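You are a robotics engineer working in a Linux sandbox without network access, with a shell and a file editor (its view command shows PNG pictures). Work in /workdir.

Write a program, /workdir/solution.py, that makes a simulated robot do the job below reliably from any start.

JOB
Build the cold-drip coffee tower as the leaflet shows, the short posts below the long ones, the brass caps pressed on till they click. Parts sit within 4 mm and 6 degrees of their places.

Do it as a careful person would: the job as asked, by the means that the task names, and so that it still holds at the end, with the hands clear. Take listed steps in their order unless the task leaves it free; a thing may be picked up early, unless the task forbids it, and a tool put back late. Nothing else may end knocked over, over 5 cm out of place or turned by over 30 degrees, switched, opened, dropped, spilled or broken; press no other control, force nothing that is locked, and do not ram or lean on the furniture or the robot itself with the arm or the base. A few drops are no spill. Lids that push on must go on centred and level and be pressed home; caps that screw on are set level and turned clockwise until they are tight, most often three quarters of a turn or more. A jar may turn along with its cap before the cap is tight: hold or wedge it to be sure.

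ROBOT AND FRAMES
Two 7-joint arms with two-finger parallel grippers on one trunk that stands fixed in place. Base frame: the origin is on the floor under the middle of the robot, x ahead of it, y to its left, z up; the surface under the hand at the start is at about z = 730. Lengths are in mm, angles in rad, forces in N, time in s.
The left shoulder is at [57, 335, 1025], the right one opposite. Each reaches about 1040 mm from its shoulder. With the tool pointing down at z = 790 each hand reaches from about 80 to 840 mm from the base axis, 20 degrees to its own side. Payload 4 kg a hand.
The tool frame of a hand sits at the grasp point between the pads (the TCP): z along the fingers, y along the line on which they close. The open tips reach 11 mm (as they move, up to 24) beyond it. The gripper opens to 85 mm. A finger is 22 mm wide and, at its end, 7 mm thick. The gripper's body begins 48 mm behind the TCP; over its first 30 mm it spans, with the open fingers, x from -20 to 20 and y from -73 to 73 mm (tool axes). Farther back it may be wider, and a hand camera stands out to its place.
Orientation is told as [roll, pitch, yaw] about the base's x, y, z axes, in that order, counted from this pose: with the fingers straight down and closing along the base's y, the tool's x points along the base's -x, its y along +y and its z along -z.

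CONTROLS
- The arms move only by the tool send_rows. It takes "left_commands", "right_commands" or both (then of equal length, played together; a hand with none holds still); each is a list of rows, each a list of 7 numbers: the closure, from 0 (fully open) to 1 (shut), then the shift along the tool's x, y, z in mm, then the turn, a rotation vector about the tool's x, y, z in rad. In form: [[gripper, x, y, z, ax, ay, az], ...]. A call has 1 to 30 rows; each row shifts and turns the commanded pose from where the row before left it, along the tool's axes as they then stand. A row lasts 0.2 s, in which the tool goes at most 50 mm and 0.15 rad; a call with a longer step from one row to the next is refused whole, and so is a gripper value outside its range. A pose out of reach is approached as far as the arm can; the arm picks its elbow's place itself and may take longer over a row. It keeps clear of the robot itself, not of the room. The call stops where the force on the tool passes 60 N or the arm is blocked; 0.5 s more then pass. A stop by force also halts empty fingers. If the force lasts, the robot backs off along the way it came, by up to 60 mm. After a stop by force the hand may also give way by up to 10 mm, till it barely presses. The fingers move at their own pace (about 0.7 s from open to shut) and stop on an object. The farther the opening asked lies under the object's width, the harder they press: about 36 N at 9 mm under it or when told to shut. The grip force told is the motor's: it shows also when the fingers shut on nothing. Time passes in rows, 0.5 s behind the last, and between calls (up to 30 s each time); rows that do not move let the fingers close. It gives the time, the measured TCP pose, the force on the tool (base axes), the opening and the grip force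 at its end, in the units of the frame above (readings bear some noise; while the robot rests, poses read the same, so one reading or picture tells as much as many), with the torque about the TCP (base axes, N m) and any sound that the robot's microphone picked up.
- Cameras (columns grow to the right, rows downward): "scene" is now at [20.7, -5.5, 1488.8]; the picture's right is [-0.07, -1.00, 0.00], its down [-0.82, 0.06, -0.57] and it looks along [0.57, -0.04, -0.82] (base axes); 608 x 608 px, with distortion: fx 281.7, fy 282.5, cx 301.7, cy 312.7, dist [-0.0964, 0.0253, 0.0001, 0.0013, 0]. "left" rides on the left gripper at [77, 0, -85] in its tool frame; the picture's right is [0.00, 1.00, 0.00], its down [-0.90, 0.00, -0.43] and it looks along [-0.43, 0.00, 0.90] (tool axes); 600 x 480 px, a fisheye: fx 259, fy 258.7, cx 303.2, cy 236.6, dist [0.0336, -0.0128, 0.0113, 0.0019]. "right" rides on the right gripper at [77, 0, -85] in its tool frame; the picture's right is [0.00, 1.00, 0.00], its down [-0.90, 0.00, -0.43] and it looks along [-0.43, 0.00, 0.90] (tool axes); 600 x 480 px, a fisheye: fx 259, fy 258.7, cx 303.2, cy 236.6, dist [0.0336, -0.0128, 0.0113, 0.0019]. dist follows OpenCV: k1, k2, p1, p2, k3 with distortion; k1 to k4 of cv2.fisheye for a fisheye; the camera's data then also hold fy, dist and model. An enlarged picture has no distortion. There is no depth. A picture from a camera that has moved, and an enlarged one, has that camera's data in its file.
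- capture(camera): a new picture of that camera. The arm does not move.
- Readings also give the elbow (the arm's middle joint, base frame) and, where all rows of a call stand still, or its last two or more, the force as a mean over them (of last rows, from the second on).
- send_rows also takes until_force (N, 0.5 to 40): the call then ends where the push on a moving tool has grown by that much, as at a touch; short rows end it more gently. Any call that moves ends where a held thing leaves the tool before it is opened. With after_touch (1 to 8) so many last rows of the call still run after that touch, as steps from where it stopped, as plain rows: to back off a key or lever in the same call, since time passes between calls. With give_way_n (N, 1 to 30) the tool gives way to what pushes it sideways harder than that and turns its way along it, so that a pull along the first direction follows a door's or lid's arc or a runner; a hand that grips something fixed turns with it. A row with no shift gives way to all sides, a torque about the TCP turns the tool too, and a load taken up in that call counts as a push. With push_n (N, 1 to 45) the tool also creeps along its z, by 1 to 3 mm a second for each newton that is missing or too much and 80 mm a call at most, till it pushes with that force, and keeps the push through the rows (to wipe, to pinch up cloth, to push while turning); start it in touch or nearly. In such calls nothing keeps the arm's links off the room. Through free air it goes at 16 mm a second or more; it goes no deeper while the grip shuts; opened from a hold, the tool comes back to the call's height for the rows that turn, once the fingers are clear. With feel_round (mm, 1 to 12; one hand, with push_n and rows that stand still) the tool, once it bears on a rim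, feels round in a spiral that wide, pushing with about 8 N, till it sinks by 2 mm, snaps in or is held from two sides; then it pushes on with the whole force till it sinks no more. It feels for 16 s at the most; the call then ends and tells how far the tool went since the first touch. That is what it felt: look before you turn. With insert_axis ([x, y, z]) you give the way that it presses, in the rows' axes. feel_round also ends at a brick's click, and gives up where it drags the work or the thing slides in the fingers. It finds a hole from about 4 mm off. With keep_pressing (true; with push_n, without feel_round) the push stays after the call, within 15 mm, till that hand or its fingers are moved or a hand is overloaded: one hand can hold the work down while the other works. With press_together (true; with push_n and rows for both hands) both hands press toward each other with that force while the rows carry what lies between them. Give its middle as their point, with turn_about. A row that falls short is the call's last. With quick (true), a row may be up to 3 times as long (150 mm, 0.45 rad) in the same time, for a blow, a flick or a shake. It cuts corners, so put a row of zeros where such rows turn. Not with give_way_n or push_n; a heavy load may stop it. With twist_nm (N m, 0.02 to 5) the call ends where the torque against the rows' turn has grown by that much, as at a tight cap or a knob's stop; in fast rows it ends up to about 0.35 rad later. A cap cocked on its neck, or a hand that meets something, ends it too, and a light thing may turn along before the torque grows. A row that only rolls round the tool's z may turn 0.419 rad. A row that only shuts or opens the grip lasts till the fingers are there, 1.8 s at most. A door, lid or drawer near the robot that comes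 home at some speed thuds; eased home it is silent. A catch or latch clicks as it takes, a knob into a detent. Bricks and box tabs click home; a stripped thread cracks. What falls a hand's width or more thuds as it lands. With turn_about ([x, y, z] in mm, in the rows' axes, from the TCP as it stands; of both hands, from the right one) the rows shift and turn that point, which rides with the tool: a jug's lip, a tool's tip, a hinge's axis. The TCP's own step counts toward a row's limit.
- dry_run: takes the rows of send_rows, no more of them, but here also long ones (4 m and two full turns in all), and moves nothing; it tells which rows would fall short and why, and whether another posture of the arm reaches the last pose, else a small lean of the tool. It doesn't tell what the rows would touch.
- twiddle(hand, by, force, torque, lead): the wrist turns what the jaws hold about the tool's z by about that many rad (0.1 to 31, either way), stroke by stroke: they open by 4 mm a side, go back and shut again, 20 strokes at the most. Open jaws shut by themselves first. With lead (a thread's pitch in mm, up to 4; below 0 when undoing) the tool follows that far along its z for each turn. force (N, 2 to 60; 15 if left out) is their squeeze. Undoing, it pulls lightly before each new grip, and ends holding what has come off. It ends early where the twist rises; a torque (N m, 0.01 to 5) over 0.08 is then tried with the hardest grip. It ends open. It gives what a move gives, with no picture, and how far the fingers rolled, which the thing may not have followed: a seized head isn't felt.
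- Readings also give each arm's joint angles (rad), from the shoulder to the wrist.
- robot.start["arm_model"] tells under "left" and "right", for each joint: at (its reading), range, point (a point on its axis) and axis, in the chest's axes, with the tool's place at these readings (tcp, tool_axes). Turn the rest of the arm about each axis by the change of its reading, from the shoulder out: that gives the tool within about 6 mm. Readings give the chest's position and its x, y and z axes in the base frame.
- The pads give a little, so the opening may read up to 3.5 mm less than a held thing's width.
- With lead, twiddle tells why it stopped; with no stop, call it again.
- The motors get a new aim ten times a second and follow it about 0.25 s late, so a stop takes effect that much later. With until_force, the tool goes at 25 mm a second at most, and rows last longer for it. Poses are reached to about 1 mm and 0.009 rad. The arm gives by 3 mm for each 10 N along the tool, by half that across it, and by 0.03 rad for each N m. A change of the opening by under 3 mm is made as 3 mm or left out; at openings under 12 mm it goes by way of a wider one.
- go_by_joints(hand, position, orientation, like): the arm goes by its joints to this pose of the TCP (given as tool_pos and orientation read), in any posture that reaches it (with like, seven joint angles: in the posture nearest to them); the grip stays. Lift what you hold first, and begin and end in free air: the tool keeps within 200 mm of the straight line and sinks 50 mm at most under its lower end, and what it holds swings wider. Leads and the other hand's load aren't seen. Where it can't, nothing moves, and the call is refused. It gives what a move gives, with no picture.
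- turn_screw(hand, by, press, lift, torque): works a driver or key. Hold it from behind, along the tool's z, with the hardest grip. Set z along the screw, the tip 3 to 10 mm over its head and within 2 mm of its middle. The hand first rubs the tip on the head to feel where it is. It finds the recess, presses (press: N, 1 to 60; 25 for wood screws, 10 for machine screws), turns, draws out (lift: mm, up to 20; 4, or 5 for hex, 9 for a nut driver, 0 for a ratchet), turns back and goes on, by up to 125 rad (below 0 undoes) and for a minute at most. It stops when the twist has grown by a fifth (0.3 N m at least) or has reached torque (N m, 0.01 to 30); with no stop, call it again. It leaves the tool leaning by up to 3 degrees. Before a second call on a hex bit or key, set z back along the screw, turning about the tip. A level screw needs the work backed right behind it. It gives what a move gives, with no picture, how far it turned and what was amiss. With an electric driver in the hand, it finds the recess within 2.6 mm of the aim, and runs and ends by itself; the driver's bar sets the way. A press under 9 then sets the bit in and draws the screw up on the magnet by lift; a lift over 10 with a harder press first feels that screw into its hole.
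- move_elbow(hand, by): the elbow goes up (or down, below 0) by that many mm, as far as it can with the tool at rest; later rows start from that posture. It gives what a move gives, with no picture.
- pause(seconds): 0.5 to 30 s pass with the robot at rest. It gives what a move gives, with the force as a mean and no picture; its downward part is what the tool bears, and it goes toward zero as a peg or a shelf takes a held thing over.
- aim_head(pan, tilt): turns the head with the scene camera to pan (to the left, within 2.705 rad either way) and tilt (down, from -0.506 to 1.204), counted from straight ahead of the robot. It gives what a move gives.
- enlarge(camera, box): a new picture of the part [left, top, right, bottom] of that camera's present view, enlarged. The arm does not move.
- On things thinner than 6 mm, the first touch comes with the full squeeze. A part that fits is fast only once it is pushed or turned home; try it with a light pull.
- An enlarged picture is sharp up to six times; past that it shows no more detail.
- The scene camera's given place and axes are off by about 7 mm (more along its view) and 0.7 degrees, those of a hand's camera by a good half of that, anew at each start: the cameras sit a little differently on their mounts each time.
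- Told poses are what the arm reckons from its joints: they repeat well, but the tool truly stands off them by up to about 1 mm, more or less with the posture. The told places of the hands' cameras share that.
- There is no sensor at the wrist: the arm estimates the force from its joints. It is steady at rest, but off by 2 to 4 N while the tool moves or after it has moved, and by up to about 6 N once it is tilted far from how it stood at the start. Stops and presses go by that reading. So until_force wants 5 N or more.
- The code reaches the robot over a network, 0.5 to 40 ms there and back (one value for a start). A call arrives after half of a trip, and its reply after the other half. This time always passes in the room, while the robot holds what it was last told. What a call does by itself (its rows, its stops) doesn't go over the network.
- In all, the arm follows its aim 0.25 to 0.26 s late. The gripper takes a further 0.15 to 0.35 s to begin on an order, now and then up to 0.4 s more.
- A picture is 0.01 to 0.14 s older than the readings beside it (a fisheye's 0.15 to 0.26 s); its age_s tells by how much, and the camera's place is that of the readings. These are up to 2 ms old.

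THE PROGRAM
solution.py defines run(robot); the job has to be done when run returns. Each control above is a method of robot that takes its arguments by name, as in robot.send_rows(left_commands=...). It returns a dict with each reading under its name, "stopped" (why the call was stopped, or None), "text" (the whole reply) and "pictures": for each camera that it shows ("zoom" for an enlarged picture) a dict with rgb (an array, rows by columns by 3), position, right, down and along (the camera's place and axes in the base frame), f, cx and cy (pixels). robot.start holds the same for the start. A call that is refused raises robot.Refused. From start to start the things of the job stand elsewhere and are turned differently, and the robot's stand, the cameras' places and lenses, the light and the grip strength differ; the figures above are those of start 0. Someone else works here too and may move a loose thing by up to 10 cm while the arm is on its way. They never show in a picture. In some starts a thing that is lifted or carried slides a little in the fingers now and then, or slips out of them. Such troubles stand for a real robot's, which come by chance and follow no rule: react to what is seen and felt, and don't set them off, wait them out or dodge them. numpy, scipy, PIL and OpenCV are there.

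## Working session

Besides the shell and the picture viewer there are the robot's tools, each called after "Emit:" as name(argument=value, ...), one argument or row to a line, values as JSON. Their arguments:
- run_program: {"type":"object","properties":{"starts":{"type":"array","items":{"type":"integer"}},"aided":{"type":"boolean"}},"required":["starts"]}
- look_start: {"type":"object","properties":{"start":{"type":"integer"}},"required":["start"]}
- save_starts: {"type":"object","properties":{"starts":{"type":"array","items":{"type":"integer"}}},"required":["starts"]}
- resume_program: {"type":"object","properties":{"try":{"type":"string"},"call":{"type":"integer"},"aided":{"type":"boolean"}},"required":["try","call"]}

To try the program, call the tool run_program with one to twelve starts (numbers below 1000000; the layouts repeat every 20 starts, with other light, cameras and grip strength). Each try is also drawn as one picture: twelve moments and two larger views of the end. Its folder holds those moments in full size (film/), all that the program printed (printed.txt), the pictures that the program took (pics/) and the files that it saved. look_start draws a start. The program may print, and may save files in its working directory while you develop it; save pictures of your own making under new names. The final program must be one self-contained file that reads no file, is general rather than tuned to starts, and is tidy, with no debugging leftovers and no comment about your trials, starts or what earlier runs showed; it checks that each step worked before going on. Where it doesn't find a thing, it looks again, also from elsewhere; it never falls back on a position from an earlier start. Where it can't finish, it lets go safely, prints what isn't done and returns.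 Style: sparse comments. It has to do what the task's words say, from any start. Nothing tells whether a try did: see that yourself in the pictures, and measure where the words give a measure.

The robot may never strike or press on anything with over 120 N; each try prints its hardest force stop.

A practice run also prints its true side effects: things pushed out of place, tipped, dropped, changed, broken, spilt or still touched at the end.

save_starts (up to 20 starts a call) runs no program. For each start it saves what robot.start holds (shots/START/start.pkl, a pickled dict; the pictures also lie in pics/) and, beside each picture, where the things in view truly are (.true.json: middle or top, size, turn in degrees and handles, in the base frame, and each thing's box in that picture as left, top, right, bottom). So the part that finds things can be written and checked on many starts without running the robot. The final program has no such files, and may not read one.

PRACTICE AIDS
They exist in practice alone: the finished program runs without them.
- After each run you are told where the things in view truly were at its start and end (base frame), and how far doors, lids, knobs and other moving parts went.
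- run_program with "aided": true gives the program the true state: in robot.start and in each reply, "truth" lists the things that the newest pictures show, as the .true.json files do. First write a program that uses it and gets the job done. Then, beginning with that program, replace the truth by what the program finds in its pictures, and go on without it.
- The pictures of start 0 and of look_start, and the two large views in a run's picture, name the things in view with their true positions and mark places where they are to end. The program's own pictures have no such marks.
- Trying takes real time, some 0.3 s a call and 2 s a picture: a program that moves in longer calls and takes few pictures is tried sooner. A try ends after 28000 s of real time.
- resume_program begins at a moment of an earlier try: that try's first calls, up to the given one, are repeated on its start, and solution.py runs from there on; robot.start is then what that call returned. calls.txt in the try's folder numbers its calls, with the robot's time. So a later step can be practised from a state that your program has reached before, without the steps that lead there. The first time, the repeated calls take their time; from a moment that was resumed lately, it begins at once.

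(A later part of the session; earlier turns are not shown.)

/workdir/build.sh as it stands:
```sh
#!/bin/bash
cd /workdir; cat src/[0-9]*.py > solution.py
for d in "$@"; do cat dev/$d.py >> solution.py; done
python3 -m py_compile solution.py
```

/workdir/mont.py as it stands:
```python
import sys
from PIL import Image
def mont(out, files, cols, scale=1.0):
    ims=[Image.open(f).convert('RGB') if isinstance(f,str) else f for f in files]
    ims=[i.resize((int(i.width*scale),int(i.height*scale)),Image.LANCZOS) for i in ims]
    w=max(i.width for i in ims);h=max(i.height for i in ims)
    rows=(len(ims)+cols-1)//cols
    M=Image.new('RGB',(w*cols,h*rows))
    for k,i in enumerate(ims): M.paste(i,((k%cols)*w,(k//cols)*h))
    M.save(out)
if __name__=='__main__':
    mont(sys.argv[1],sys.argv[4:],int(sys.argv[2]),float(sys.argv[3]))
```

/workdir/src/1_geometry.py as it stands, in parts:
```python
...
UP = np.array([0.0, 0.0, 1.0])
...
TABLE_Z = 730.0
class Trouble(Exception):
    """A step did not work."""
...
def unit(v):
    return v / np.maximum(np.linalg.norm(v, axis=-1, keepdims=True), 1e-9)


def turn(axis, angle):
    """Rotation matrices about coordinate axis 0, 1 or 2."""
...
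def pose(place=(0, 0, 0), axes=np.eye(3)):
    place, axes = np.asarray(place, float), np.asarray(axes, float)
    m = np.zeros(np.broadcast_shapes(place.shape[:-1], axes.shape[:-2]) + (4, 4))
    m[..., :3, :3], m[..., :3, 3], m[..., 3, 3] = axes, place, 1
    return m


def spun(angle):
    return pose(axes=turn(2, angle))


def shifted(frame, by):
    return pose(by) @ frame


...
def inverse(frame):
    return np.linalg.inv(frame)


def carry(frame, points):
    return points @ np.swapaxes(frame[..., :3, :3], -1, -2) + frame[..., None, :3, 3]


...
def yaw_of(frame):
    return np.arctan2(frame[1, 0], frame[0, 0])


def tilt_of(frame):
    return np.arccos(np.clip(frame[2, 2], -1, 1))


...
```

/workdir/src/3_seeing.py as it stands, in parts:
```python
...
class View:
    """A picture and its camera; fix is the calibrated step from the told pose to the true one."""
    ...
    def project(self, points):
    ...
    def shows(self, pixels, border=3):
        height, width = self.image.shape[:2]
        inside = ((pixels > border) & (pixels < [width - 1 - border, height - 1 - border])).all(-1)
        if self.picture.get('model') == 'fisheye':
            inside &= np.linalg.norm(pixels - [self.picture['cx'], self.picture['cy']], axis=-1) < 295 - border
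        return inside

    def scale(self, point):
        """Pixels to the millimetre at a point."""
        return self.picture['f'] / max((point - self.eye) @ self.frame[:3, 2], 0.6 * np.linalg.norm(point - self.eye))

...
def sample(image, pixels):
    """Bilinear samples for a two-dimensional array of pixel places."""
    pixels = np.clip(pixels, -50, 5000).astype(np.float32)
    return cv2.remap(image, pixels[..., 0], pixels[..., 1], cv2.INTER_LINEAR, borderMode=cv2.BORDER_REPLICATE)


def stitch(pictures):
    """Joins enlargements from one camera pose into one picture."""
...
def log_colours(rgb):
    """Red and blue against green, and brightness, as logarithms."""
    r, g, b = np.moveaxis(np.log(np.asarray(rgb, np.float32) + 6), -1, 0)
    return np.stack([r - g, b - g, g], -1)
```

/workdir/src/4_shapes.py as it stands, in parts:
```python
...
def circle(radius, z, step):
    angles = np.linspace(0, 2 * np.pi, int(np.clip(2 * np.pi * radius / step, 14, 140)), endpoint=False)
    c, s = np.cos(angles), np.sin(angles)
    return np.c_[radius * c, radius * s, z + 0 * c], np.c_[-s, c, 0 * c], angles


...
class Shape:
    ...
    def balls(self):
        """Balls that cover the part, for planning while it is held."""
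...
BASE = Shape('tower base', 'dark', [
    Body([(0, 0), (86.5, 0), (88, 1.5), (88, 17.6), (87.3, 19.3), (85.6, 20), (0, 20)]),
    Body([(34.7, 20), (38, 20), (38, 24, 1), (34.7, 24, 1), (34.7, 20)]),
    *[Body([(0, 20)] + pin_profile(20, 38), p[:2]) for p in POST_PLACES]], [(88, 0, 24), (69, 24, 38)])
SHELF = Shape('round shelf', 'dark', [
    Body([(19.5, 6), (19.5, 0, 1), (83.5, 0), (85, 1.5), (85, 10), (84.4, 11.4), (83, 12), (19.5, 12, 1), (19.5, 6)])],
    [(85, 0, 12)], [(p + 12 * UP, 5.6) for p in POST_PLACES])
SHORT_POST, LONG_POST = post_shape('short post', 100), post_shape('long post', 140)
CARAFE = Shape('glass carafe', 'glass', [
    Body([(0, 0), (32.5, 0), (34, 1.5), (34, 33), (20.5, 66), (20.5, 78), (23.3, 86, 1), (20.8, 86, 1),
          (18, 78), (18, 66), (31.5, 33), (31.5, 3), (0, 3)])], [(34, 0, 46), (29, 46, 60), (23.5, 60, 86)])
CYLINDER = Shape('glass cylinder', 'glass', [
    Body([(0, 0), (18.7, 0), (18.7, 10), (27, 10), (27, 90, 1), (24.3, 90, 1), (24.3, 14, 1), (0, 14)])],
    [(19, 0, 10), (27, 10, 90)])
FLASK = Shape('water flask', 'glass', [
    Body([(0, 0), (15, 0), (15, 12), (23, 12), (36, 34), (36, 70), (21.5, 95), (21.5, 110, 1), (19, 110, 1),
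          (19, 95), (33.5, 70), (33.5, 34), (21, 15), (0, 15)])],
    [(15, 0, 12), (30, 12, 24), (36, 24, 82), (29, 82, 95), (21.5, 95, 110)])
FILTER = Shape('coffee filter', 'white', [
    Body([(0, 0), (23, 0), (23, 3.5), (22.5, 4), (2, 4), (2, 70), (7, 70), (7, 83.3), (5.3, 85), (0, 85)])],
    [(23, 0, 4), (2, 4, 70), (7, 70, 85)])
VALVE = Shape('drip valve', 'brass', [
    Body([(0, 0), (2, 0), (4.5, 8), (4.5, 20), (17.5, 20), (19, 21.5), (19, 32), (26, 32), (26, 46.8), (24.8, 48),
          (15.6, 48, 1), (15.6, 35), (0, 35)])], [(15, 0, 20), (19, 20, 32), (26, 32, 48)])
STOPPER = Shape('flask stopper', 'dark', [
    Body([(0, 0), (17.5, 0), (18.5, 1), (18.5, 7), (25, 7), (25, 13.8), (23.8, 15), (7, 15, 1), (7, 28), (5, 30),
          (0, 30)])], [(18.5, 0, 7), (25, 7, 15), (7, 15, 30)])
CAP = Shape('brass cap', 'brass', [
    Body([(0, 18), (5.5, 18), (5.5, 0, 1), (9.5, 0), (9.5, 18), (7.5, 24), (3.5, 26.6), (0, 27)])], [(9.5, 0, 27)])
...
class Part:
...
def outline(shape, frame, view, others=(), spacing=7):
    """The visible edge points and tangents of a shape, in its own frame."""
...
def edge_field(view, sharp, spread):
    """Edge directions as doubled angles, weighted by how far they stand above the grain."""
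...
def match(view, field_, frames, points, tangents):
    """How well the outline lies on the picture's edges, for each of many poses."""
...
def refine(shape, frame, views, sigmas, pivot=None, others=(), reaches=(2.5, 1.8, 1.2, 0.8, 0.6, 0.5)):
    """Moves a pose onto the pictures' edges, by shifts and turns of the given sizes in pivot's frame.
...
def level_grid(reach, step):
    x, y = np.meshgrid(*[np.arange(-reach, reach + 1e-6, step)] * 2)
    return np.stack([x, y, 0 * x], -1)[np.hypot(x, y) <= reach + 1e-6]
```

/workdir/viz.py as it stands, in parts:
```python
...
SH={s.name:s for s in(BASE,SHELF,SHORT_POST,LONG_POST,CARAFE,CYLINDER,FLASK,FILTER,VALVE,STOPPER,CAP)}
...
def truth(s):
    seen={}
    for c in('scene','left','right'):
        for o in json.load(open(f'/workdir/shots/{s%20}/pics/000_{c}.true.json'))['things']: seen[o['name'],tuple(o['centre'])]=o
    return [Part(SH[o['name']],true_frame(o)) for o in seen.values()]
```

View /workdir/start0/pics/000_scene.png

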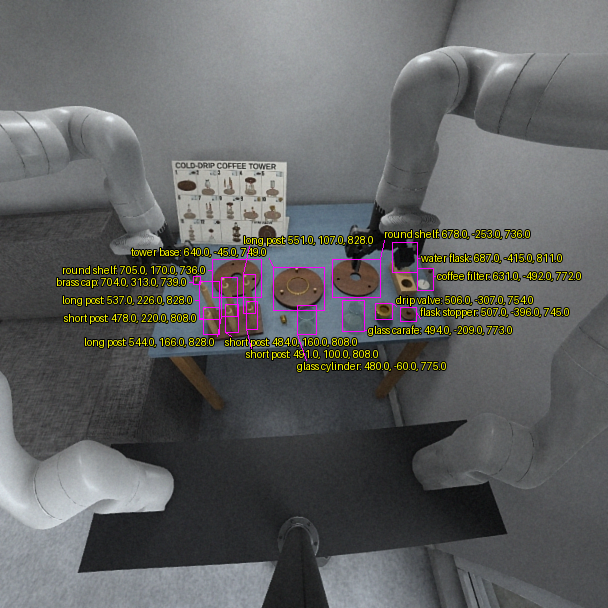

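```bash
cd /workdir; cat t1.py t2.py | head -70; cat > t3.py <<'E'
from viz import *
ims=[]
for s in (0,3,6,9):
    log=pickle.load(open(f'runs/007_start{s}/log.pkl','rb'))
    p=stitch(log[1:]); print(p['rgb'].shape,p['f'])
    im=p['rgb']; im=np.clip(im/np.percentile(im,99.5)*255,0,255).astype(np.uint8)
    ims.append(Image.fromarray(im))
mont('my/a.png',ims,2,.55)
E
python3 t3.py; cat shots/0/pics/000_scene.true.json | head -c 1500
```

```text
from viz import *
import pickle,time
fix=np.load('my/fix0left.npy')
log=pickle.load(open('runs/004_start0/log.pkl','rb'))
ims=[]
for i,sh,P in((1,CYLINDER,[480,-60.5,730]),(7,CARAFE,[494,-209,730]),(11,FLASK,[687,-415,756]),(8,VALVE,[506,-307,730]),(9,STOPPER,[507,-396,730]),(10,FILTER,[631,-492,730])):
    v=View(log[i]['pic'],fix);t=time.time()
    F,q=refine(sh,pose(P),[v],[3,3,2,0,0,0]);print(sh.name,(F[:3,3]-P).round(2),q.round(2),v.grain,round(time.time()-t,2))
    ims.append(draw(v,[Part(sh,F)],k=2,crop=560,stretch=True))
mont('my/a.png',ims,3)
from viz import *
for s in range(10):
    log=pickle.load(open(f'runs/007_start{s}/log.pkl','rb'));v=View(stitch(log[1:]),np.zeros(6))
    rgb=cv2.GaussianBlur(v.picture['rgb'],(0,0),1.5);C=log_colours(rgb)
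    g=level_grid(350,5)+[620,-50,730];c=sample(C,v.project(g)[None])[0];k=c[:,1]-c[:,0];T=np.median(c[k>np.percentile(k,65)],0)
    out=[]
    for p in truth(s):
        if p.shape in(CARAFE,CYLINDER,FILTER,STOPPER,FLASK,VALVE):
            F=search(p.shape,p.frame,[v],shifted(p.frame,level_grid(24,1.5)),1.5)
            z={CARAFE:35,CYLINDER:50,FILTER:4,STOPPER:15,FLASK:75,VALVE:40}[p.shape]
            c=sample(C,v.project(carry(F,level_grid(18,2)+[0,0,z]))[None])[0]-T
            out.append(p.shape.name[-6:]+str(np.median(c,0).round(2).tolist()).replace('0000','')[:0]+' '.join('%.2f'%x for x in np.median(c,0)))
    print(s,T.round(2),' | '.join(out),(F[:2,3]-p.frame[:2,3]).round())
(1081, 1676, 3) 1303.8833333333334
(1082, 1676, 3) 1251.15
(1079, 1677, 3) 1458.75
(1077, 1676, 3) 1671.05
{"time_s": 0.0, "things": [{"name": "tower base", "centre": [640.0, -45.0, 749.0], "size": [176.0, 176.0, 38.0], "yaw": -90.0, "tilt": 0, "foot_top_z": [730.0, 768.0], "box": [273, 267, 324, 310]}, {"name": "glass carafe", "centre": [494.0, -209.0, 773.0], "size": [68.0, 68.0, 86.0], "yaw": -103.0, "tilt": 0, "foot_top_z": [730.0, 816.0], "box": [342, 300, 364, 331]}, {"name": "short post", "centre": [478.0, 220.0, 808.0], "size": [20.0, 20.0, 128.0], "yaw": -84.0, "tilt": 0, "foot_top_z": [744.0, 872.0], "box": [203, 307, 219, 334]}, {"name": "short post", "centre": [484.0, 160.0, 808.0], "size": [20.0, 20.0, 128.0], "yaw": -84.0, "tilt": 0, "foot_top_z": [744.0, 872.0], "box": [225, 304, 238, 332]}, {"name": "short post", "centre": [491.0, 100.0, 808.0], "size": [20.0, 20.0, 128.0], "yaw": -84.0, "tilt": 0, "foot_top_z": [744.0, 872.0], "box": [246, 301, 257, 329]}, {"name": "round shelf", "centre": [705.0, 170.0, 736.0], "size": [170.0, 170.0, 12.0], "yaw": -75.0, "tilt": 0, "foot_top_z":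 [730.0, 742.0], "box": [212, 259, 261, 297]}, {"name": "long post", "centre": [537.0, 226.0, 828.0], "size": [20.0, 20.0, 168.0], "yaw": -84.0, "tilt": 0, "foot_top_z": [744.0, 912.0], "box": [199, 281, 219, 319]}, {"name": "long post", "centre": [544.0, 166.0, 828.0], "size": [20.0, 20.0, 168.0], "yaw": -84.0, "tilt": 0, "foot_top_z": [744.0, 912.0], "box": [221, 277, 237, 316]}, {"name": "long post", "centre": [551.0, 107.0, 828.0], "size": [20.0, 20.0, 168.0], "yaw": -84.0, "tilt": 0, 
```

View /workdir/my/a.png

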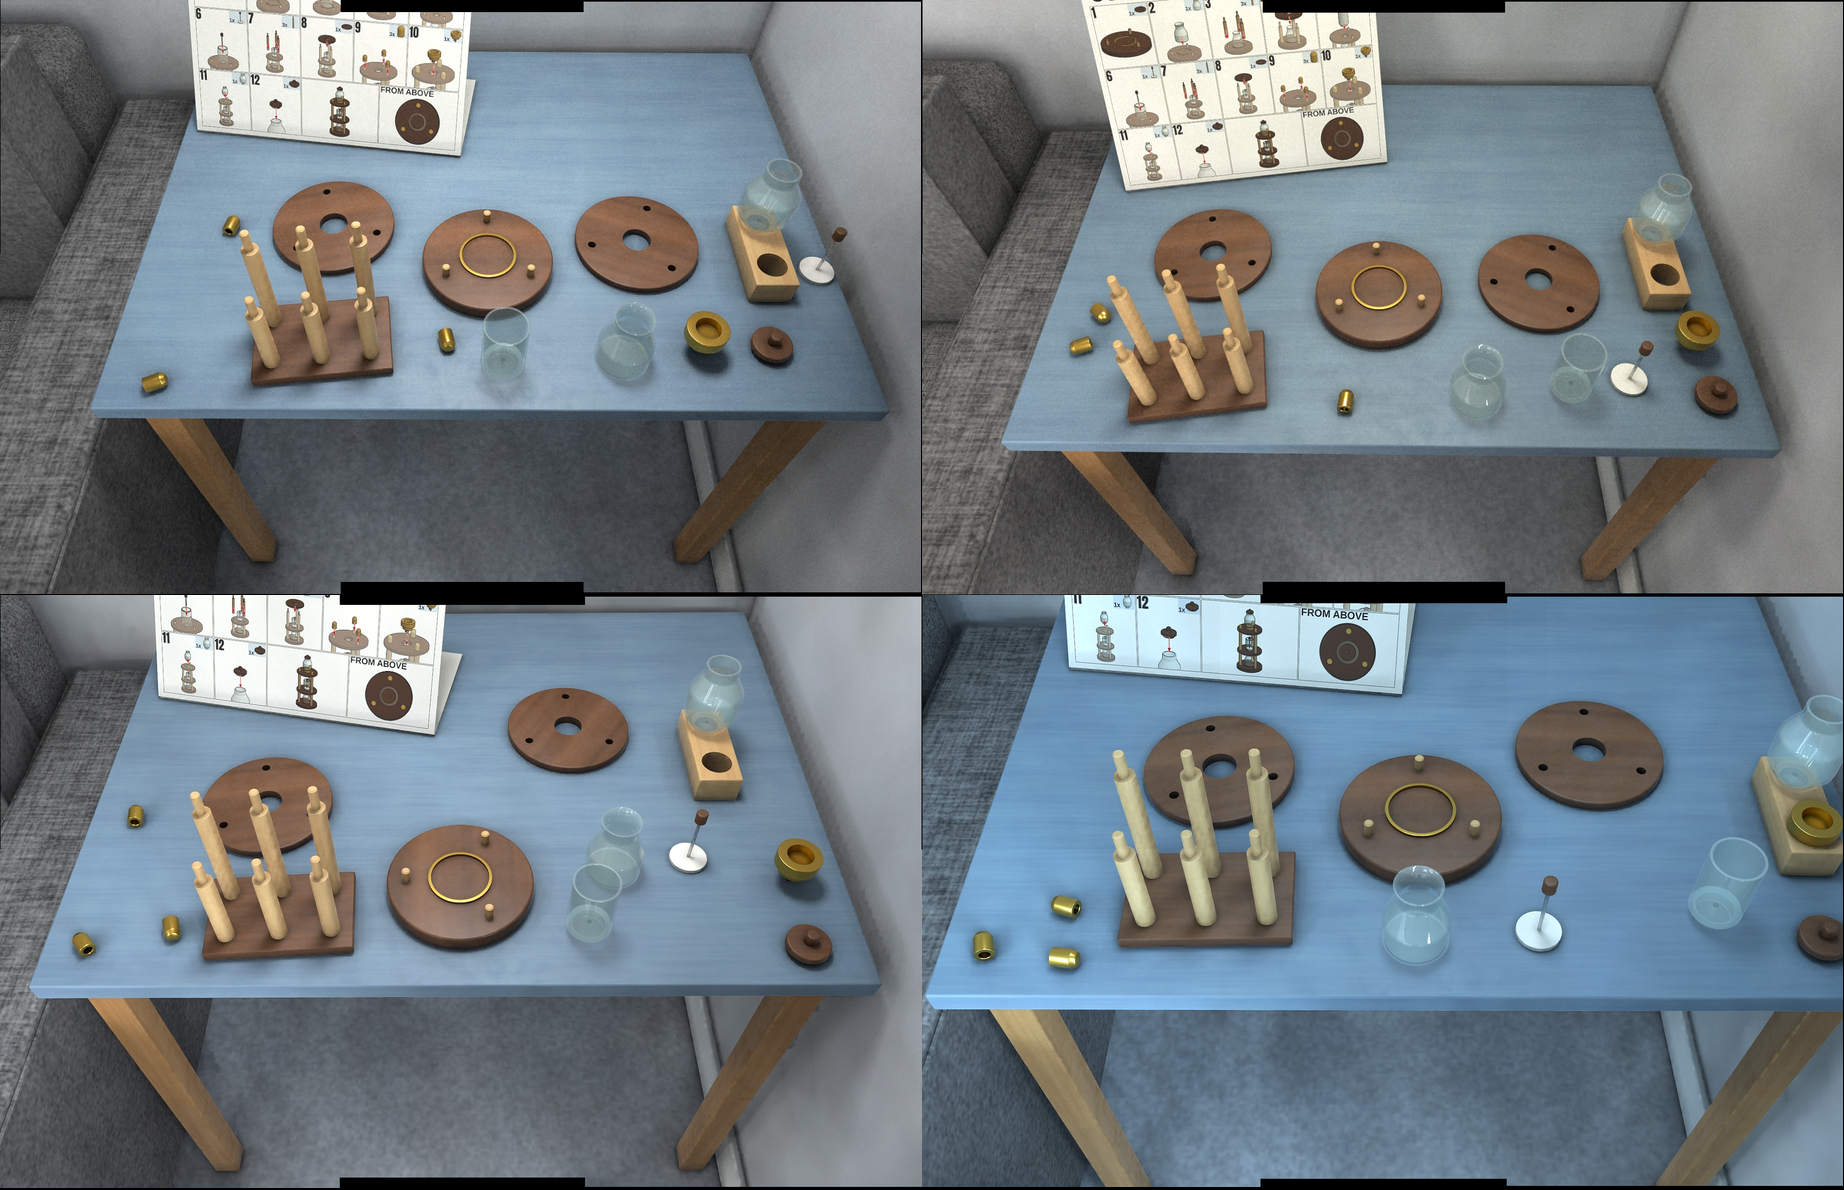

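```bash
cd /workdir; cat > src/5_finding.py <<'E'
# ---------------------------------------------------------------- finding things on the table

PLAN_STEP = 4.0
PLAN = np.stack(np.meshgrid(np.arange(180, 1400, PLAN_STEP), np.arange(-800, 800, PLAN_STEP), TABLE_Z,
                            indexing='ij'), -1)[:, :, 0]


def above(value, limit, softness):
    return 0.5 + 0.5 * np.tanh((value - limit) / softness)


def materials(view):
    """How much each pixel looks like each material, judged against the table's blue."""
    colours = log_colours(cv2.GaussianBlur(np.float32(view.picture['rgb']), (0, 0), 1.2))
    pixels = view.project(PLAN)
    seen = sample(colours, pixels)[view.shows(pixels)]
    seen = seen[seen[:, 2] > np.percentile(seen[:, 2], 30)]
    blue = seen[:, 1] - seen[:, 0]
    red, blue, light = np.moveaxis(colours - np.median(seen[blue > np.percentile(blue, 80)], 0), -1, 0)
    warm, yellow = above(red, 0.25, 0.05), above(-blue, 1.05 * red, 0.07)
    brass = above(-blue, 0.62, 0.08) * above(-blue, 1.5 * red, 0.1)
    table = above(blue - red, -0.17, 0.05)
    return {'table': table, 'dark': warm * (1 - yellow), 'pale': warm * yellow * (1 - brass), 'brass': brass,
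            'white': (1 - table) * (1 - warm) * above(light, 0.1, 0.1),
            'glass': above(-blue, 0.03, 0.03) * above(-red, -0.12, 0.04)}


def largest_patch(mask, opening):
    mask = cv2.morphologyEx(mask.astype(np.uint8), cv2.MORPH_OPEN, np.ones((opening, opening), np.uint8))
    count, labels, stats, _ = cv2.connectedComponentsWithStats(mask)
    if count < 2:
        return np.zeros((0, 2), np.float32)
    return np.float32(PLAN[labels == 1 + stats[1:, cv2.CC_STAT_AREA].argmax()][:, :2])


def on_plan(view, image):
    pixels = view.project(PLAN)
    return sample(np.float32(image), pixels) * view.shows(pixels)


def find_table(view):
    """The middle of the table's top as a pose, and its half sizes."""
    patch = largest_patch(cv2.blur(on_plan(view, materials(view)['table']), (3, 3)) > 0.5, 3)
    if len(patch) * PLAN_STEP ** 2 < 1e5:
        raise Trouble('the table is not in sight')
    yaw = (np.radians(cv2.minAreaRect(patch)[2]) + np.pi / 4) % (np.pi / 2) - np.pi / 4
    low, high = np.percentile(patch @ turn(2, yaw)[:2, :2], [0.2, 99.8], axis=0)
    return spun(yaw) @ pose([*(low + high) / 2, TABLE_Z]), (high - low) / 2 + PLAN_STEP / 2


def within(frame, half, points, margin=0.0):
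    return (np.abs(carry(inverse(frame), points)[..., :2]) < half[:2] + margin).all(-1)


def find_leaflet(view, table):
    """A box round the standing leaflet, or None."""
    white = cv2.blur(on_plan(view, materials(view)['white']), (5, 5)) > 0.4
    patch = largest_patch(white & within(*table, PLAN, -10), 7)
    if len(patch) * PLAN_STEP ** 2 < 6000:
        return None
    corners = cv2.convexHull(patch)[:, 0]
    sides = np.roll(corners, -1, 0) - corners
    sides = unit(sides[np.abs(sides[:, 1]) > 2 * np.abs(sides[:, 0])])
    axes = [turn(2, np.arctan(-x / y)) for x, y in sides]
    front = min(axes, key=lambda a: (patch @ a[:2, 0]).mean() - (patch @ a[:2, 0]).min())
    local = patch @ front[:2, :2]
    foot = local[:, 0].min()
    left, right = np.percentile(local[local[:, 0] < foot + 30, 1], [100, 0])
    return pose(front @ [foot + 95, (left + right) / 2, TABLE_Z], front), np.array([103, (left - right) / 2 + 10, 320])
E
./build.sh; cat > t3.py <<'E'
from viz import *
import time
ims=[]
for s in range(10):
    log=pickle.load(open(f'runs/007_start{s}/log.pkl','rb'))
    v0=View(log[0],np.zeros(6));t=time.time();tb=find_table(v0);lf=find_leaflet(v0,tb)
    print(s,tb[0][:2,3].round(),np.degrees(yaw_of(tb[0])).round(1),tb[1].round(),lf[0][:2,3].round(),np.degrees(yaw_of(lf[0])).round(1),lf[1].round(),round(time.time()-t,2))
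    v=View(stitch(log[1:]),np.zeros(6));m=materials(v)
    col=dict(table=(0,0,120),dark=(160,40,40),pale=(255,190,150),brass=(255,255,0),white=(255,255,255),glass=(0,135,0))
    im=np.clip(sum(m[k][...,None]*col[k] for k in col),0,255).astype(np.uint8)
    for F,h in(tb,lf):
        cv2.polylines(im,[v.project(carry(F,np.array([[1,1,0],[1,-1,0],[-1,-1,0],[-1,1,0]])*[*h[:2],0])).astype(np.int32)],True,(255,0,255),3)
    ims.append(Image.fromarray(im))
mont('my/a.png',ims[:9],3,.38)
E
python3 t3.py
```

```text
0 [758. -36.] 0.0 [400. 482.] [1005.  255.] -8.3 [103. 179. 320.] 0.09
1 [708. -50.] 0.5 [384. 482.] [927. 112.] -3.0 [103. 227. 320.] 0.07
2 [764. -38.] 0.0 [362. 472.] [960. 186.] -1.6 [103. 222. 320.] 0.07
3 [678. -14.] 0.0 [404. 472.] [925. 213.] 9.2 [103. 223. 320.] 0.07
4 [693. -46.] 0.4 [402. 469.] [957.  98.] -3.4 [103. 221. 320.] 0.07
5 [598.  10.] 0.9 [373. 477.] [797. 157.] -3.9 [103. 225. 320.] 0.07
6 [806.   4.] 0.0 [364. 470.] [1005.  226.] -11.3 [103. 223. 320.] 0.07
7 [706.  14.] 0.0 [384. 480.] [923. 166.] 0.0 [103. 228. 320.] 0.08
8 [604.  -2.] 0.0 [362. 468.] [792. 116.] -5.0 [103. 221. 320.] 0.07
9 [816. -38.] 0.0 [370. 480.] [1021.  182.] -6.3 [103. 230. 320.] 0.07
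```

View /workdir/my/a.png

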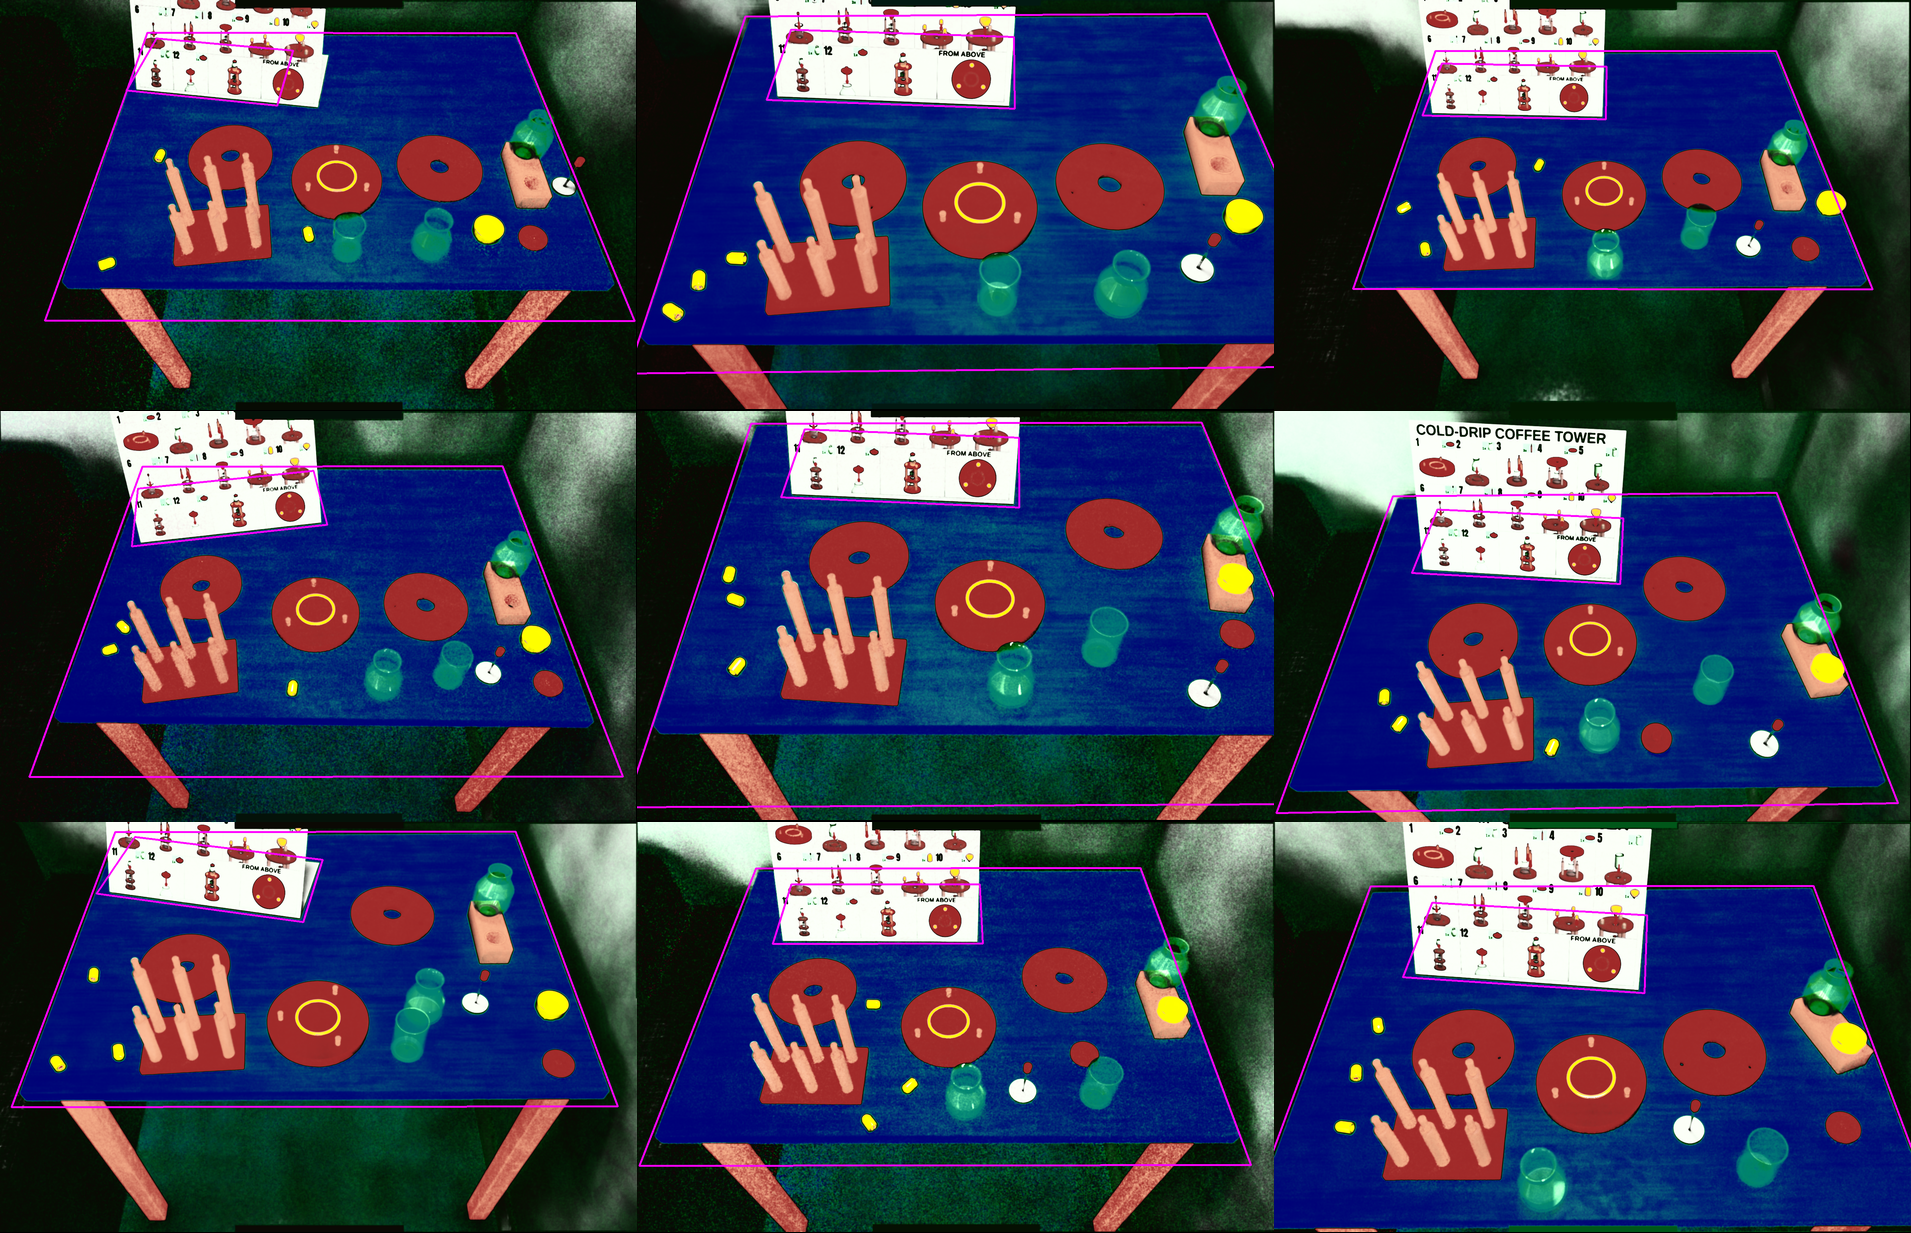

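```bash
cd /workdir; python3 - <<'E'
s=open('src/5_finding.py').read()
s=s.replace("""    low, high = np.percentile(patch @ turn(2, yaw)[:2, :2], [0.2, 99.8], axis=0)
    return""","""    local = patch @ turn(2, yaw)[:2, :2]
    low, high = np.percentile(local, [0.2, 99.8], axis=0)
    low[0] = np.percentile(local[(local[:, 1] < low[1] + 60) | (local[:, 1] > high[1] - 60), 0], 0.5)
    return""")
s=s.replace("""    white = cv2.blur(on_plan(view, materials(view)['white']), (5, 5)) > 0.4
    patch = largest_patch(white & within(*table, PLAN, -10), 7)""","""    white = cv2.morphologyEx(on_plan(view, materials(view)['white']), cv2.MORPH_CLOSE, np.ones((9, 9))) > 0.4
    patch = largest_patch(white & within(*table, PLAN, -10), 3)""")
s=s.replace("local[:, 0] < foot + 30","local[:, 0] < foot + 80")
s+='''

def resting_poses(shape):
    """The poses in which a shape can lie still with its middle over the origin; standing comes first."""
    corners = shape.bodies[0].corners - [0, shape.height / 2]
    hull = cv2.convexHull(np.float32(np.vstack([corners, corners * [-1, 1]])))[:, 0]
    found = [pose()]
    for a, b in zip(hull, np.roll(hull, -1, 0)):
        along = unit(b - a)
        out = along[::-1] * [1, -1]
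        if out[0] > -1e-6 and out[1] > -0.99 and a @ along < 3 and b @ along > -3 and (b - a) @ along > 9:
            tilt = np.arctan2(out[0], -out[1])
            found.append(pose(UP * (a @ out), turn(1, tilt)) @ pose(-UP * shape.height / 2))
    return found


def middle_of(part):
    return part.frame[:3, 3] + part.frame[:3, 2] * part.shape.height / 2


class Finder:
    """Looks for shapes in one view; what has been found is blanked out for later searches."""

    def __init__(self, view, table):
        self.view, self.table, self.found = view, table, []
        self.maps = materials(view)
        self.grain = 1 / view.scale(table[0][:3, 3]) if view.picture['position'][0] < 150 else 1.0
        self.edges = edge_field(view, 0.9, 1.2)

    def claim(self, part):
        self.found.append(part)
        for radius, low, high in part.shape.hull:
            rims = np.vstack([circle(radius + 1, z, 8)[0] for z in (low, high)])
            shadow = cv2.convexHull(np.int32(np.clip(self.view.project(carry(part.frame, rims)), -5000, 5000)))
            for name, image in self.maps.items():
                if (name == 'glass') == (part.shape.material == 'glass'):
                    cv2.fillConvexPoly(image, shadow, 0.3 if name == 'glass' else 0)

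    def colour(self, shape, frames):
        pixels = self.view.project(carry(frames, shape.balls()[:, :3]))
        return (sample(self.maps[shape.material], pixels) * self.view.shows(pixels)).mean(-1)

    def scores(self, shape, frames):
        """Fit of colour and outline for poses that are turned alike."""
        colour = np.concatenate([self.colour(shape, some) for some in np.array_split(frames, len(frames) // 9000 + 1)])
        scores = np.zeros(len(frames))
        hopeful = np.flatnonzero(colour > 0.25)
        tiles = np.round(frames[hopeful, :2, 3] / 70) @ [1, 1000]
        for tile in np.unique(tiles):
            some = hopeful[tiles == tile]
            points, tangents = outline(shape, frames[some[colour[some].argmax()]], self.view, spacing=10)
            if len(points) >= 8:
                scores[some] = match(self.view, self.edges, frames[some], points, tangents) * np.sqrt(colour[some])
        return scores

    def best(self, shape, rest, places, yaws=(0,)):
        """The best score and pose of a shape that rests so at one of the places."""
        middles = places + (rest @ pose(UP * shape.height / 2))[2, 3] * UP
        for other in self.found:
            if tilt_of(other.frame) < 0.1:
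                room = other.shape.radius + min(shape.radius, 23) - 5
                free = np.linalg.norm(middles[:, :2] - other.frame[:2, 3], axis=1) > room
                places, middles = places[free], middles[free]
        if len(places):
            size = 2 * int(0.4 * shape.radius * self.view.scale(middles.mean(0))) + 1
            near = cv2.blur(self.maps[shape.material], (size, size))
            likely = [sample(near, self.view.project(some)[None])[0] > (0.03 if shape is FILTER else 0.15)
                      for some in np.array_split(middles, len(middles) // 30000 + 1)]
            places = places if shape is FILTER and rest[2, 2] > 0.99 else places[np.concatenate(likely)]
        result = 0.0, None
        for yaw in yaws if len(places) else ():
            frames = shifted(spun(yaw) @ rest, places)
            scores = self.scores(shape, frames)
            if scores.max() > result[0]:
                result = scores.max(), frames[scores.argmax()]
        return result
'''
open('src/5_finding.py','w').write(s)
E
./build.sh; cat > t3.py <<'E'
from viz import *
import time
for sh in SH.values(): print(sh.name,[(round(np.degrees(tilt_of(r))),r[:3,3].round().tolist()) for r in resting_poses(sh)],len(sh.balls()))
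for s in range(10):
    log=pickle.load(open(f'runs/007_start{s}/log.pkl','rb'))
    v0=View(log[0],np.zeros(6));t=time.time();tb=find_table(v0);lf=find_leaflet(v0,tb)
    print(s,tb[0][:2,3].round(),tb[1].round(),lf[0][:2,3].round(),np.degrees(yaw_of(lf[0])).round(1),lf[1].round())
    v=View(stitch(log[1:]),np.zeros(6));F=Finder(v,tb);tr=truth(s)
    g=level_grid(620,2.5)+tb[0][:3,3];g=g[within(*tb,g)]
    out=[]
    for sh,z in((BASE,0),(SHELF,0),(SHELF,0),(LONG_POST,14),(LONG_POST,14),(LONG_POST,14),(SHORT_POST,14),(SHORT_POST,14),(SHORT_POST,14),(VALVE,3),(FILTER,0),(STOPPER,0),(FLASK,26),(CYLINDER,0),(CARAFE,0),(CAP,0),(CAP,0),(CAP,0)):
        t=time.time()
        r=resting_poses(sh)[sh is CAP];ys=np.arange(0,6.2,np.pi/8) if sh is CAP else (0,)
        sc,fr=F.best(sh,r,g+UP*z,ys);t=time.time()-t
        if fr is None: out.append(sh.name+' none');continue
        P=Part(sh,fr);d=min(np.linalg.norm(middle_of(P)-middle_of(p)) for p in tr if p.shape is sh) if any(p.shape is sh for p in tr) else -1
        far=g[np.linalg.norm(g[:,:2]-middle_of(P)[:2],axis=1)>20]
        s2=F.best(sh,r,far+UP*z,ys)[0] if sh not in(LONG_POST,SHORT_POST,CAP,SHELF) else 0
        F.claim(P);out.append('%s %.2f/%.2f d%d %.0fs'%(sh.name.split()[-1][:4],sc,s2,d,t))
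    print('   ',' | '.join(out))
E
time python3 t3.py
```

```text
tower base [(0, [0.0, 0.0, 0.0]), (180, [-0.0, 0.0, 20.0]), (90, [-19.0, 0.0, 88.0])] 144
round shelf [(0, [0.0, 0.0, 0.0]), (180, [-0.0, 0.0, 12.0])] 126
short post [(0, [0.0, 0.0, 0.0]), (90, [-64.0, 0.0, 10.0])] 11
long post [(0, [0.0, 0.0, 0.0]), (90, [-84.0, 0.0, 10.0])] 14
glass carafe [(0, [0.0, 0.0, 0.0]), (101, [-42.0, 0.0, 40.0]), (180, [-0.0, 0.0, 86.0])] 100
glass cylinder [(0, [0.0, 0.0, 0.0]), (180, [-0.0, 0.0, 90.0]), (90, [-45.0, 0.0, 27.0])] 84
water flask [(0, [0.0, 0.0, 0.0]), (110, [-52.0, 0.0, 58.0]), (180, [-0.0, 0.0, 110.0]), (59, [-47.0, 0.0, 14.0]), (90, [-55.0, 0.0, 36.0])] 168
coffee filter [(0, [0.0, 0.0, 0.0]), (101, [-42.0, 0.0, 23.0]), (180, [-0.0, 0.0, 85.0])] 49
drip valve [(0, [0.0, 0.0, 0.0]), (180, [-0.0, 0.0, 48.0]), (52, [-19.0, 0.0, 2.0])] 84
flask stopper [(0, [0.0, 0.0, 0.0]), (141, [-9.0, 0.0, 27.0]), (180, [-0.0, 0.0, 30.0]), (43, [-10.0, 0.0, 12.0])] 92
brass cap [(0, [0.0, 0.0, 0.0]), (90, [-14.0, 0.0, 10.0])] 2
0 [786. -36.] [372. 482.] [998. 208.] -8.6 [103. 234. 320.]
    base 0.71/0.18 d12 1s | shel 0.57/0.00 d10 1s | shel 0.47/0.00 d16 0s | post 0.56/0.00 d13 0s | post 0.38/0.00 d81 0s | post 0.33/0.00 d82 0s | post 0.56/0.00 d13 0s | post 0.19/0.00 d81 0s | post 0.09/0.00 d66 0s | valv 0.83/0.16 d10 0s | filt 0.45/0.27 d9 1s | stop 0.59/0.24 d9 0s | flas 0.33/0.19 d9 1s | cyli 0.35/0.18 d8 1s | cara 0.30/0.23 d9 1s | cap 0.80/0.00 d248 0s | cap 0.78/0.00 d13 0s | cap 0.69/0.00 d348 0s
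1 [727. -50.] [365. 482.] [929. 118.] -3.1 [103. 235. 320.]
    base 0.68/0.22 d4 2s | shel 0.66/0.00 d7 1s | shel 0.50/0.00 d3 0s | post 0.69/0.00 d3 0s | post 0.42/0.00 d85 0s | post 0.36/0.00 d3 0s | post 0.65/0.00 d3 0s | post 0.51/0.00 d4 0s | post 0.11/0.00 d62 0s | valv 0.79/0.16 d7 0s | filt 0.57/0.31 d9 1s | stop 0.32/0.25 d615 0s | flas 0.45/0.27 d12 1s | cyli 0.44/0.20 d6 1s | cara 0.38/0.27 d5 1s | cap 0.74/0.00 d57 0s | cap 0.73/0.00 d6 0s | cap 0.73/0.00 d105 0s
2 [768. -38.] [358. 472.] [960. 195.] -1.6 [103. 231. 320.]
    base 0.69/0.15 d8 1s | shel 0.55/0.00 d9 1s | shel 0.42/0.00 d9 0s | post 0.49/0.00 d10 0s | post 0.46/0.00 d7 0s | post 0.45/0.00 d6 0s | post 0.64/0.00 d4 0s | post 0.62/0.00 d7 0s | post 0.57/0.00 d6 0s | valv 0.76/0.14 d15 0s | filt 0.55/0.32 d10 1s | stop 0.62/0.34 d12 0s | flas 0.35/0.30 d15 1s | cyli 0.41/0.20 d8 0s | cara 0.35/0.29 d8 0s | cap 0.85/0.00 d10 0s | cap 0.75/0.00 d287 0s | cap 0.69/0.00 d111 0s
3 [722. -14.] [360. 472.] [925. 215.] 9.1 [103. 229. 320.]
    base 0.50/0.17 d17 1s | shel 0.57/0.00 d12 0s | shel 0.44/0.00 d23 0s | post 0.51/0.00 d23 0s | post 0.41/0.00 d20 0s | post 0.35/0.00 d19 0s | post 0.56/0.00 d21 0s | post 0.52/0.00 d19 0s | post 0.43/0.00 d20 0s | valv 0.64/0.15 d9 0s | filt 0.52/0.27 d8 0s | stop 0.56/0.30 d6 0s | flas 0.31/0.18 d13 1s | cyli 0.32/0.14 d8 1s | cara 0.24/0.23 d11 1s | cap 0.76/0.00 d340 0s | cap 0.74/0.00 d336 0s | cap 0.64/0.00 d16 0s
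4 [743. -46.] [352. 469.] [958. 104.] -3.8 [103. 229. 320.]
    base 0.58/0.17 d27 1s | shel 0.58/0.00 d30 1s | shel 0.46/0.00 d30 0s | post 0.62/0.00 d21 0s | post 0.46/0.00 d22 0s | post 0.41/0.00 d19 0s | post 0.62/0.00 d20 0s | post 0.60/0.00 d17 0s | post 0.59/0.00 d20 0s | valv 0.61/0.14 d23 0s | filt 0.59/0.28 d19 1s | stop 0.57/0.26 d23 0s | flas 0.30/0.21 d29 1s | cyli 0.32/0.16 d20 1s | cara 0.30/0.22 d19 1s | cap 0.74/0.00 d28 0s | cap 0.71/0.00 d86 0s | cap 0.68/0.00 d215 0s
5 [613.  11.] [358. 477.] [798. 167.] -4.9 [103. 234. 320.]
    base 0.77/0.24 d11 1s | shel 0.61/0.00 d13 1s | shel 0.50/0.00 d14 0s | post 0.71/0.00 d10 0s | post 0.55/0.00 d10 0s | post 0.48/0.00 d9 0s | post 0.69/0.00 d10 0s | post 0.64/0.00 d9 0s | post 0.57/0.00 d8 0s | valv 0.79/0.21 d5 0s | filt 0.58/0.31 d5 1s | stop 0.76/0.39 d8 0s | flas 0.50/0.34 d7 1s | cyli 0.54/0.28 d8 1s | cara 0.46/0.14 d8 1s | cap 0.81/0.00 d51 0s | cap 0.74/0.00 d14 0s | cap 0.70/0.00 d267 0s
6 [812.   4.] [358. 470.] [1008.  237.] -11.3 [103. 234. 320.]
    base 0.52/0.16 d6 1s | shel 0.78/0.00 d12 1s | shel 0.33/0.00 d9 0s | post 0.50/0.00 d9 0s | post 0.35/0.00 d7 0s | post 0.32/0.00 d101 0s | post 0.64/0.00 d5 0s | post 0.52/0.00 d8 0s | post 0.19/0.00 d48 0s | valv 0.69/0.14 d9 0s | filt 0.60/0.32 d6 1s | stop 0.67/0.35 d6 0s | flas 0.37/0.21 d14 1s | cyli 0.43/0.18 d5 0s | cara 0.32/0.29 d6 0s | cap 0.85/0.00 d6 0s | cap 0.75/0.00 d90 0s | cap 0.71/0.00 d182 0s
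7 [724.  14.] [366. 480.] [923. 173.] -1.3 [103. 236. 320.]
    base 0.73/0.19 d6 1s | shel 0.58/0.00 d4 1s | shel 0.49/0.00 d7 0s | post 0.62/0.00 d6 0s | post 0.51/0.00 d7 0s | post 0.44/0.00 d6 0s | post 0.62/0.00 d6 0s | post 0.62/0.00 d9 0s | post 0.60/0.00 d6 0s | valv 0.73/0.17 d4 0s | filt 0.61/0.28 d4 1s | stop 0.50/0.27 d4 0s | flas 0.39/0.21 d4 1s | cyli 0.39/0.16 d4 1s | cara 0.27/0.21 d7 1s | cap 0.72/0.00 d7 0s | cap 0.72/0.00 d252 0s | cap 0.69/0.00 d195 0s
8 [614.  -2.] [352. 468.] [793. 124.] -5.4 [103. 229. 320.]
    base 0.70/0.17 d11 2s | shel 0.68/0.00 d9 1s | shel 0.49/0.00 d16 0s | post 0.63/0.00 d16 0s | post 0.39/0.00 d12 0s | post 0.39/0.00 d93 0s | post 0.62/0.00 d11 0s | post 0.61/0.00 d9 0s | post 0.21/0.00 d59 0s | valv 0.70/0.16 d7 0s | filt 0.62/0.29 d7 1s | stop 0.65/0.40 d6 0s | flas 0.39/0.25 d13 1s | cyli 0.35/0.22 d5 1s | cara 0.37/0.29 d6 1s | cap 0.79/0.00 d82 0s | cap 0.79/0.00 d24 0s | cap 0.77/0.00 d113 0s
9 [820. -38.] [366. 480.] [1022.  191.] -6.3 [103. 238. 320.]
    base 0.70/0.20 d2 2s | shel 0.77/0.00 d3 1s | shel 0.51/0.00 d5 0s | post 0.64/0.00 d7 0s | post 0.41/0.00 d91 0s | post 0.32/0.00 d3 0s | post 0.61/0.00 d5 0s | post 0.52/0.00 d4 0s | post 0.24/0.00 d58 0s | valv 0.65/0.18 d3 0s | filt 0.64/0.27 d2 1s | stop 0.57/0.31 d2 0s | flas 0.43/0.27 d1 1s | cyli 0.53/0.21 d2 1s | cara 0.38/0.27 d2 1s | cap 0.83/0.00 d8 0s | cap 0.81/0.00 d78 0s | cap 0.78/0.00 d81 0s
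real	2m1.487s
user	2m0.656s
sys	0m1.882s
```

```bash
cd /workdir
python3 - <<'E'
s=open('src/5_finding.py').read()
s=s.replace("""    return {'table': table,""","""    size = int(0.12 * view.picture['f']) | 1
    around = cv2.blur(table * blue, (size, size)) / (cv2.blur(table, (size, size)) + 1e-3)
    return {'table': table,""")
s=s.replace("""'glass': above(-blue, 0.03, 0.03) * above(-red, -0.12, 0.04)}""","""'glass': above(around - blue, 0.025, 0.025) * above(blue - red, -0.26, 0.04)}""")
open('src/5_finding.py','w').write(s)
E
./build.sh; cat > t4.py <<'E'
from viz import *
import time
ims=[]
for s in range(10):
    log=pickle.load(open(f'runs/007_start{s}/log.pkl','rb'))
    v0=View(log[0],np.zeros(6));t=time.time();tb=find_table(v0)
    v=View(stitch(log[1:]),np.zeros(6));F=Finder(v,tb);tr=truth(s)
    ims.append(Image.fromarray(np.uint8(F.maps['glass']*255)).crop((700,150,1676,900)))
    g=level_grid(620,2.5)+tb[0][:3,3];g=g[within(*tb,g)]
    out=[]
    for sh,z in((BASE,0),(SHELF,0),(SHELF,0),(VALVE,3),(FILTER,0),(STOPPER,0),(FLASK,26),(CYLINDER,0),(CARAFE,0)):
        r=pose();sc,fr=F.best(sh,r,g+UP*z);P=Part(sh,fr)
        if sh not in (BASE,SHELF,VALVE):
            far=g[np.linalg.norm(g[:,:2]-middle_of(P)[:2],axis=1)>45]
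            s2,f2=F.best(sh,r,far+UP*z)
            q=[refine(sh,f,[v],[3,3,0,0,0,0],reaches=(2.5,1.5,1))[1] if f is not None else 0 for f in (fr,f2)]
            out.append('%s %.2f/%.2f (%.2f/%.2f)'%(sh.name.split()[-1][:4],sc,s2,*q))
        F.claim(P)
    print('   ',' | '.join(out))
mont('my/a.png',ims,4,.4)
E
time python3 t4.py
```

```text
    filt 0.45/0.27 (0.68/0.41) | stop 0.59/0.24 (0.88/0.52) | flas 0.29/0.16 (0.68/0.30) | cyli 0.30/0.14 (0.63/0.20) | cara 0.26/0.23 (0.46/0.65)
    filt 0.57/0.31 (0.97/0.35) | stop 0.32/0.24 (0.55/0.35) | flas 0.41/0.23 (0.75/0.29) | cyli 0.37/0.19 (0.59/0.35) | cara 0.32/0.26 (0.62/0.70)
    filt 0.55/0.32 (0.72/0.38) | stop 0.62/0.34 (0.86/0.56) | flas 0.31/0.26 (0.63/0.42) | cyli 0.38/0.19 (0.40/0.36) | cara 0.29/0.29 (0.65/0.69)
    filt 0.52/0.27 (0.67/0.26) | stop 0.56/0.30 (0.57/0.48) | flas 0.28/0.15 (0.61/0.45) | cyli 0.28/0.12 (0.38/0.23) | cara 0.25/0.20 (0.59/0.43)
    filt 0.59/0.28 (0.67/0.24) | stop 0.57/0.26 (0.49/0.41) | flas 0.27/0.16 (0.45/0.32) | cyli 0.29/0.13 (0.46/0.25) | cara 0.22/0.21 (0.56/0.45)
    filt 0.58/0.31 (0.83/0.37) | stop 0.76/0.39 (0.94/0.43) | flas 0.44/0.29 (0.78/0.40) | cyli 0.50/0.24 (0.54/0.29) | cara 0.37/0.14 (0.60/0.40)
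    filt 0.60/0.32 (0.69/0.45) | stop 0.67/0.35 (0.88/0.40) | flas 0.35/0.17 (0.62/0.37) | cyli 0.40/0.16 (0.47/0.29) | cara 0.29/0.28 (0.58/0.64)
    filt 0.61/0.28 (0.91/0.34) | stop 0.50/0.27 (0.79/0.41) | flas 0.36/0.18 (0.80/0.37) | cyli 0.35/0.18 (0.59/0.31) | cara 0.22/0.21 (0.49/0.61)
    filt 0.62/0.29 (0.71/0.32) | stop 0.65/0.40 (0.60/0.50) | flas 0.36/0.21 (0.62/0.38) | cyli 0.32/0.20 (0.36/0.28) | cara 0.30/0.28 (0.50/0.64)
    filt 0.64/0.27 (0.93/0.31) | stop 0.57/0.31 (0.93/0.22) | flas 0.41/0.25 (0.83/0.32) | cyli 0.51/0.20 (0.63/0.31) | cara 0.32/0.27 (0.48/0.69)
real	1m11.162s
user	1m13.631s
sys	0m1.023s
```

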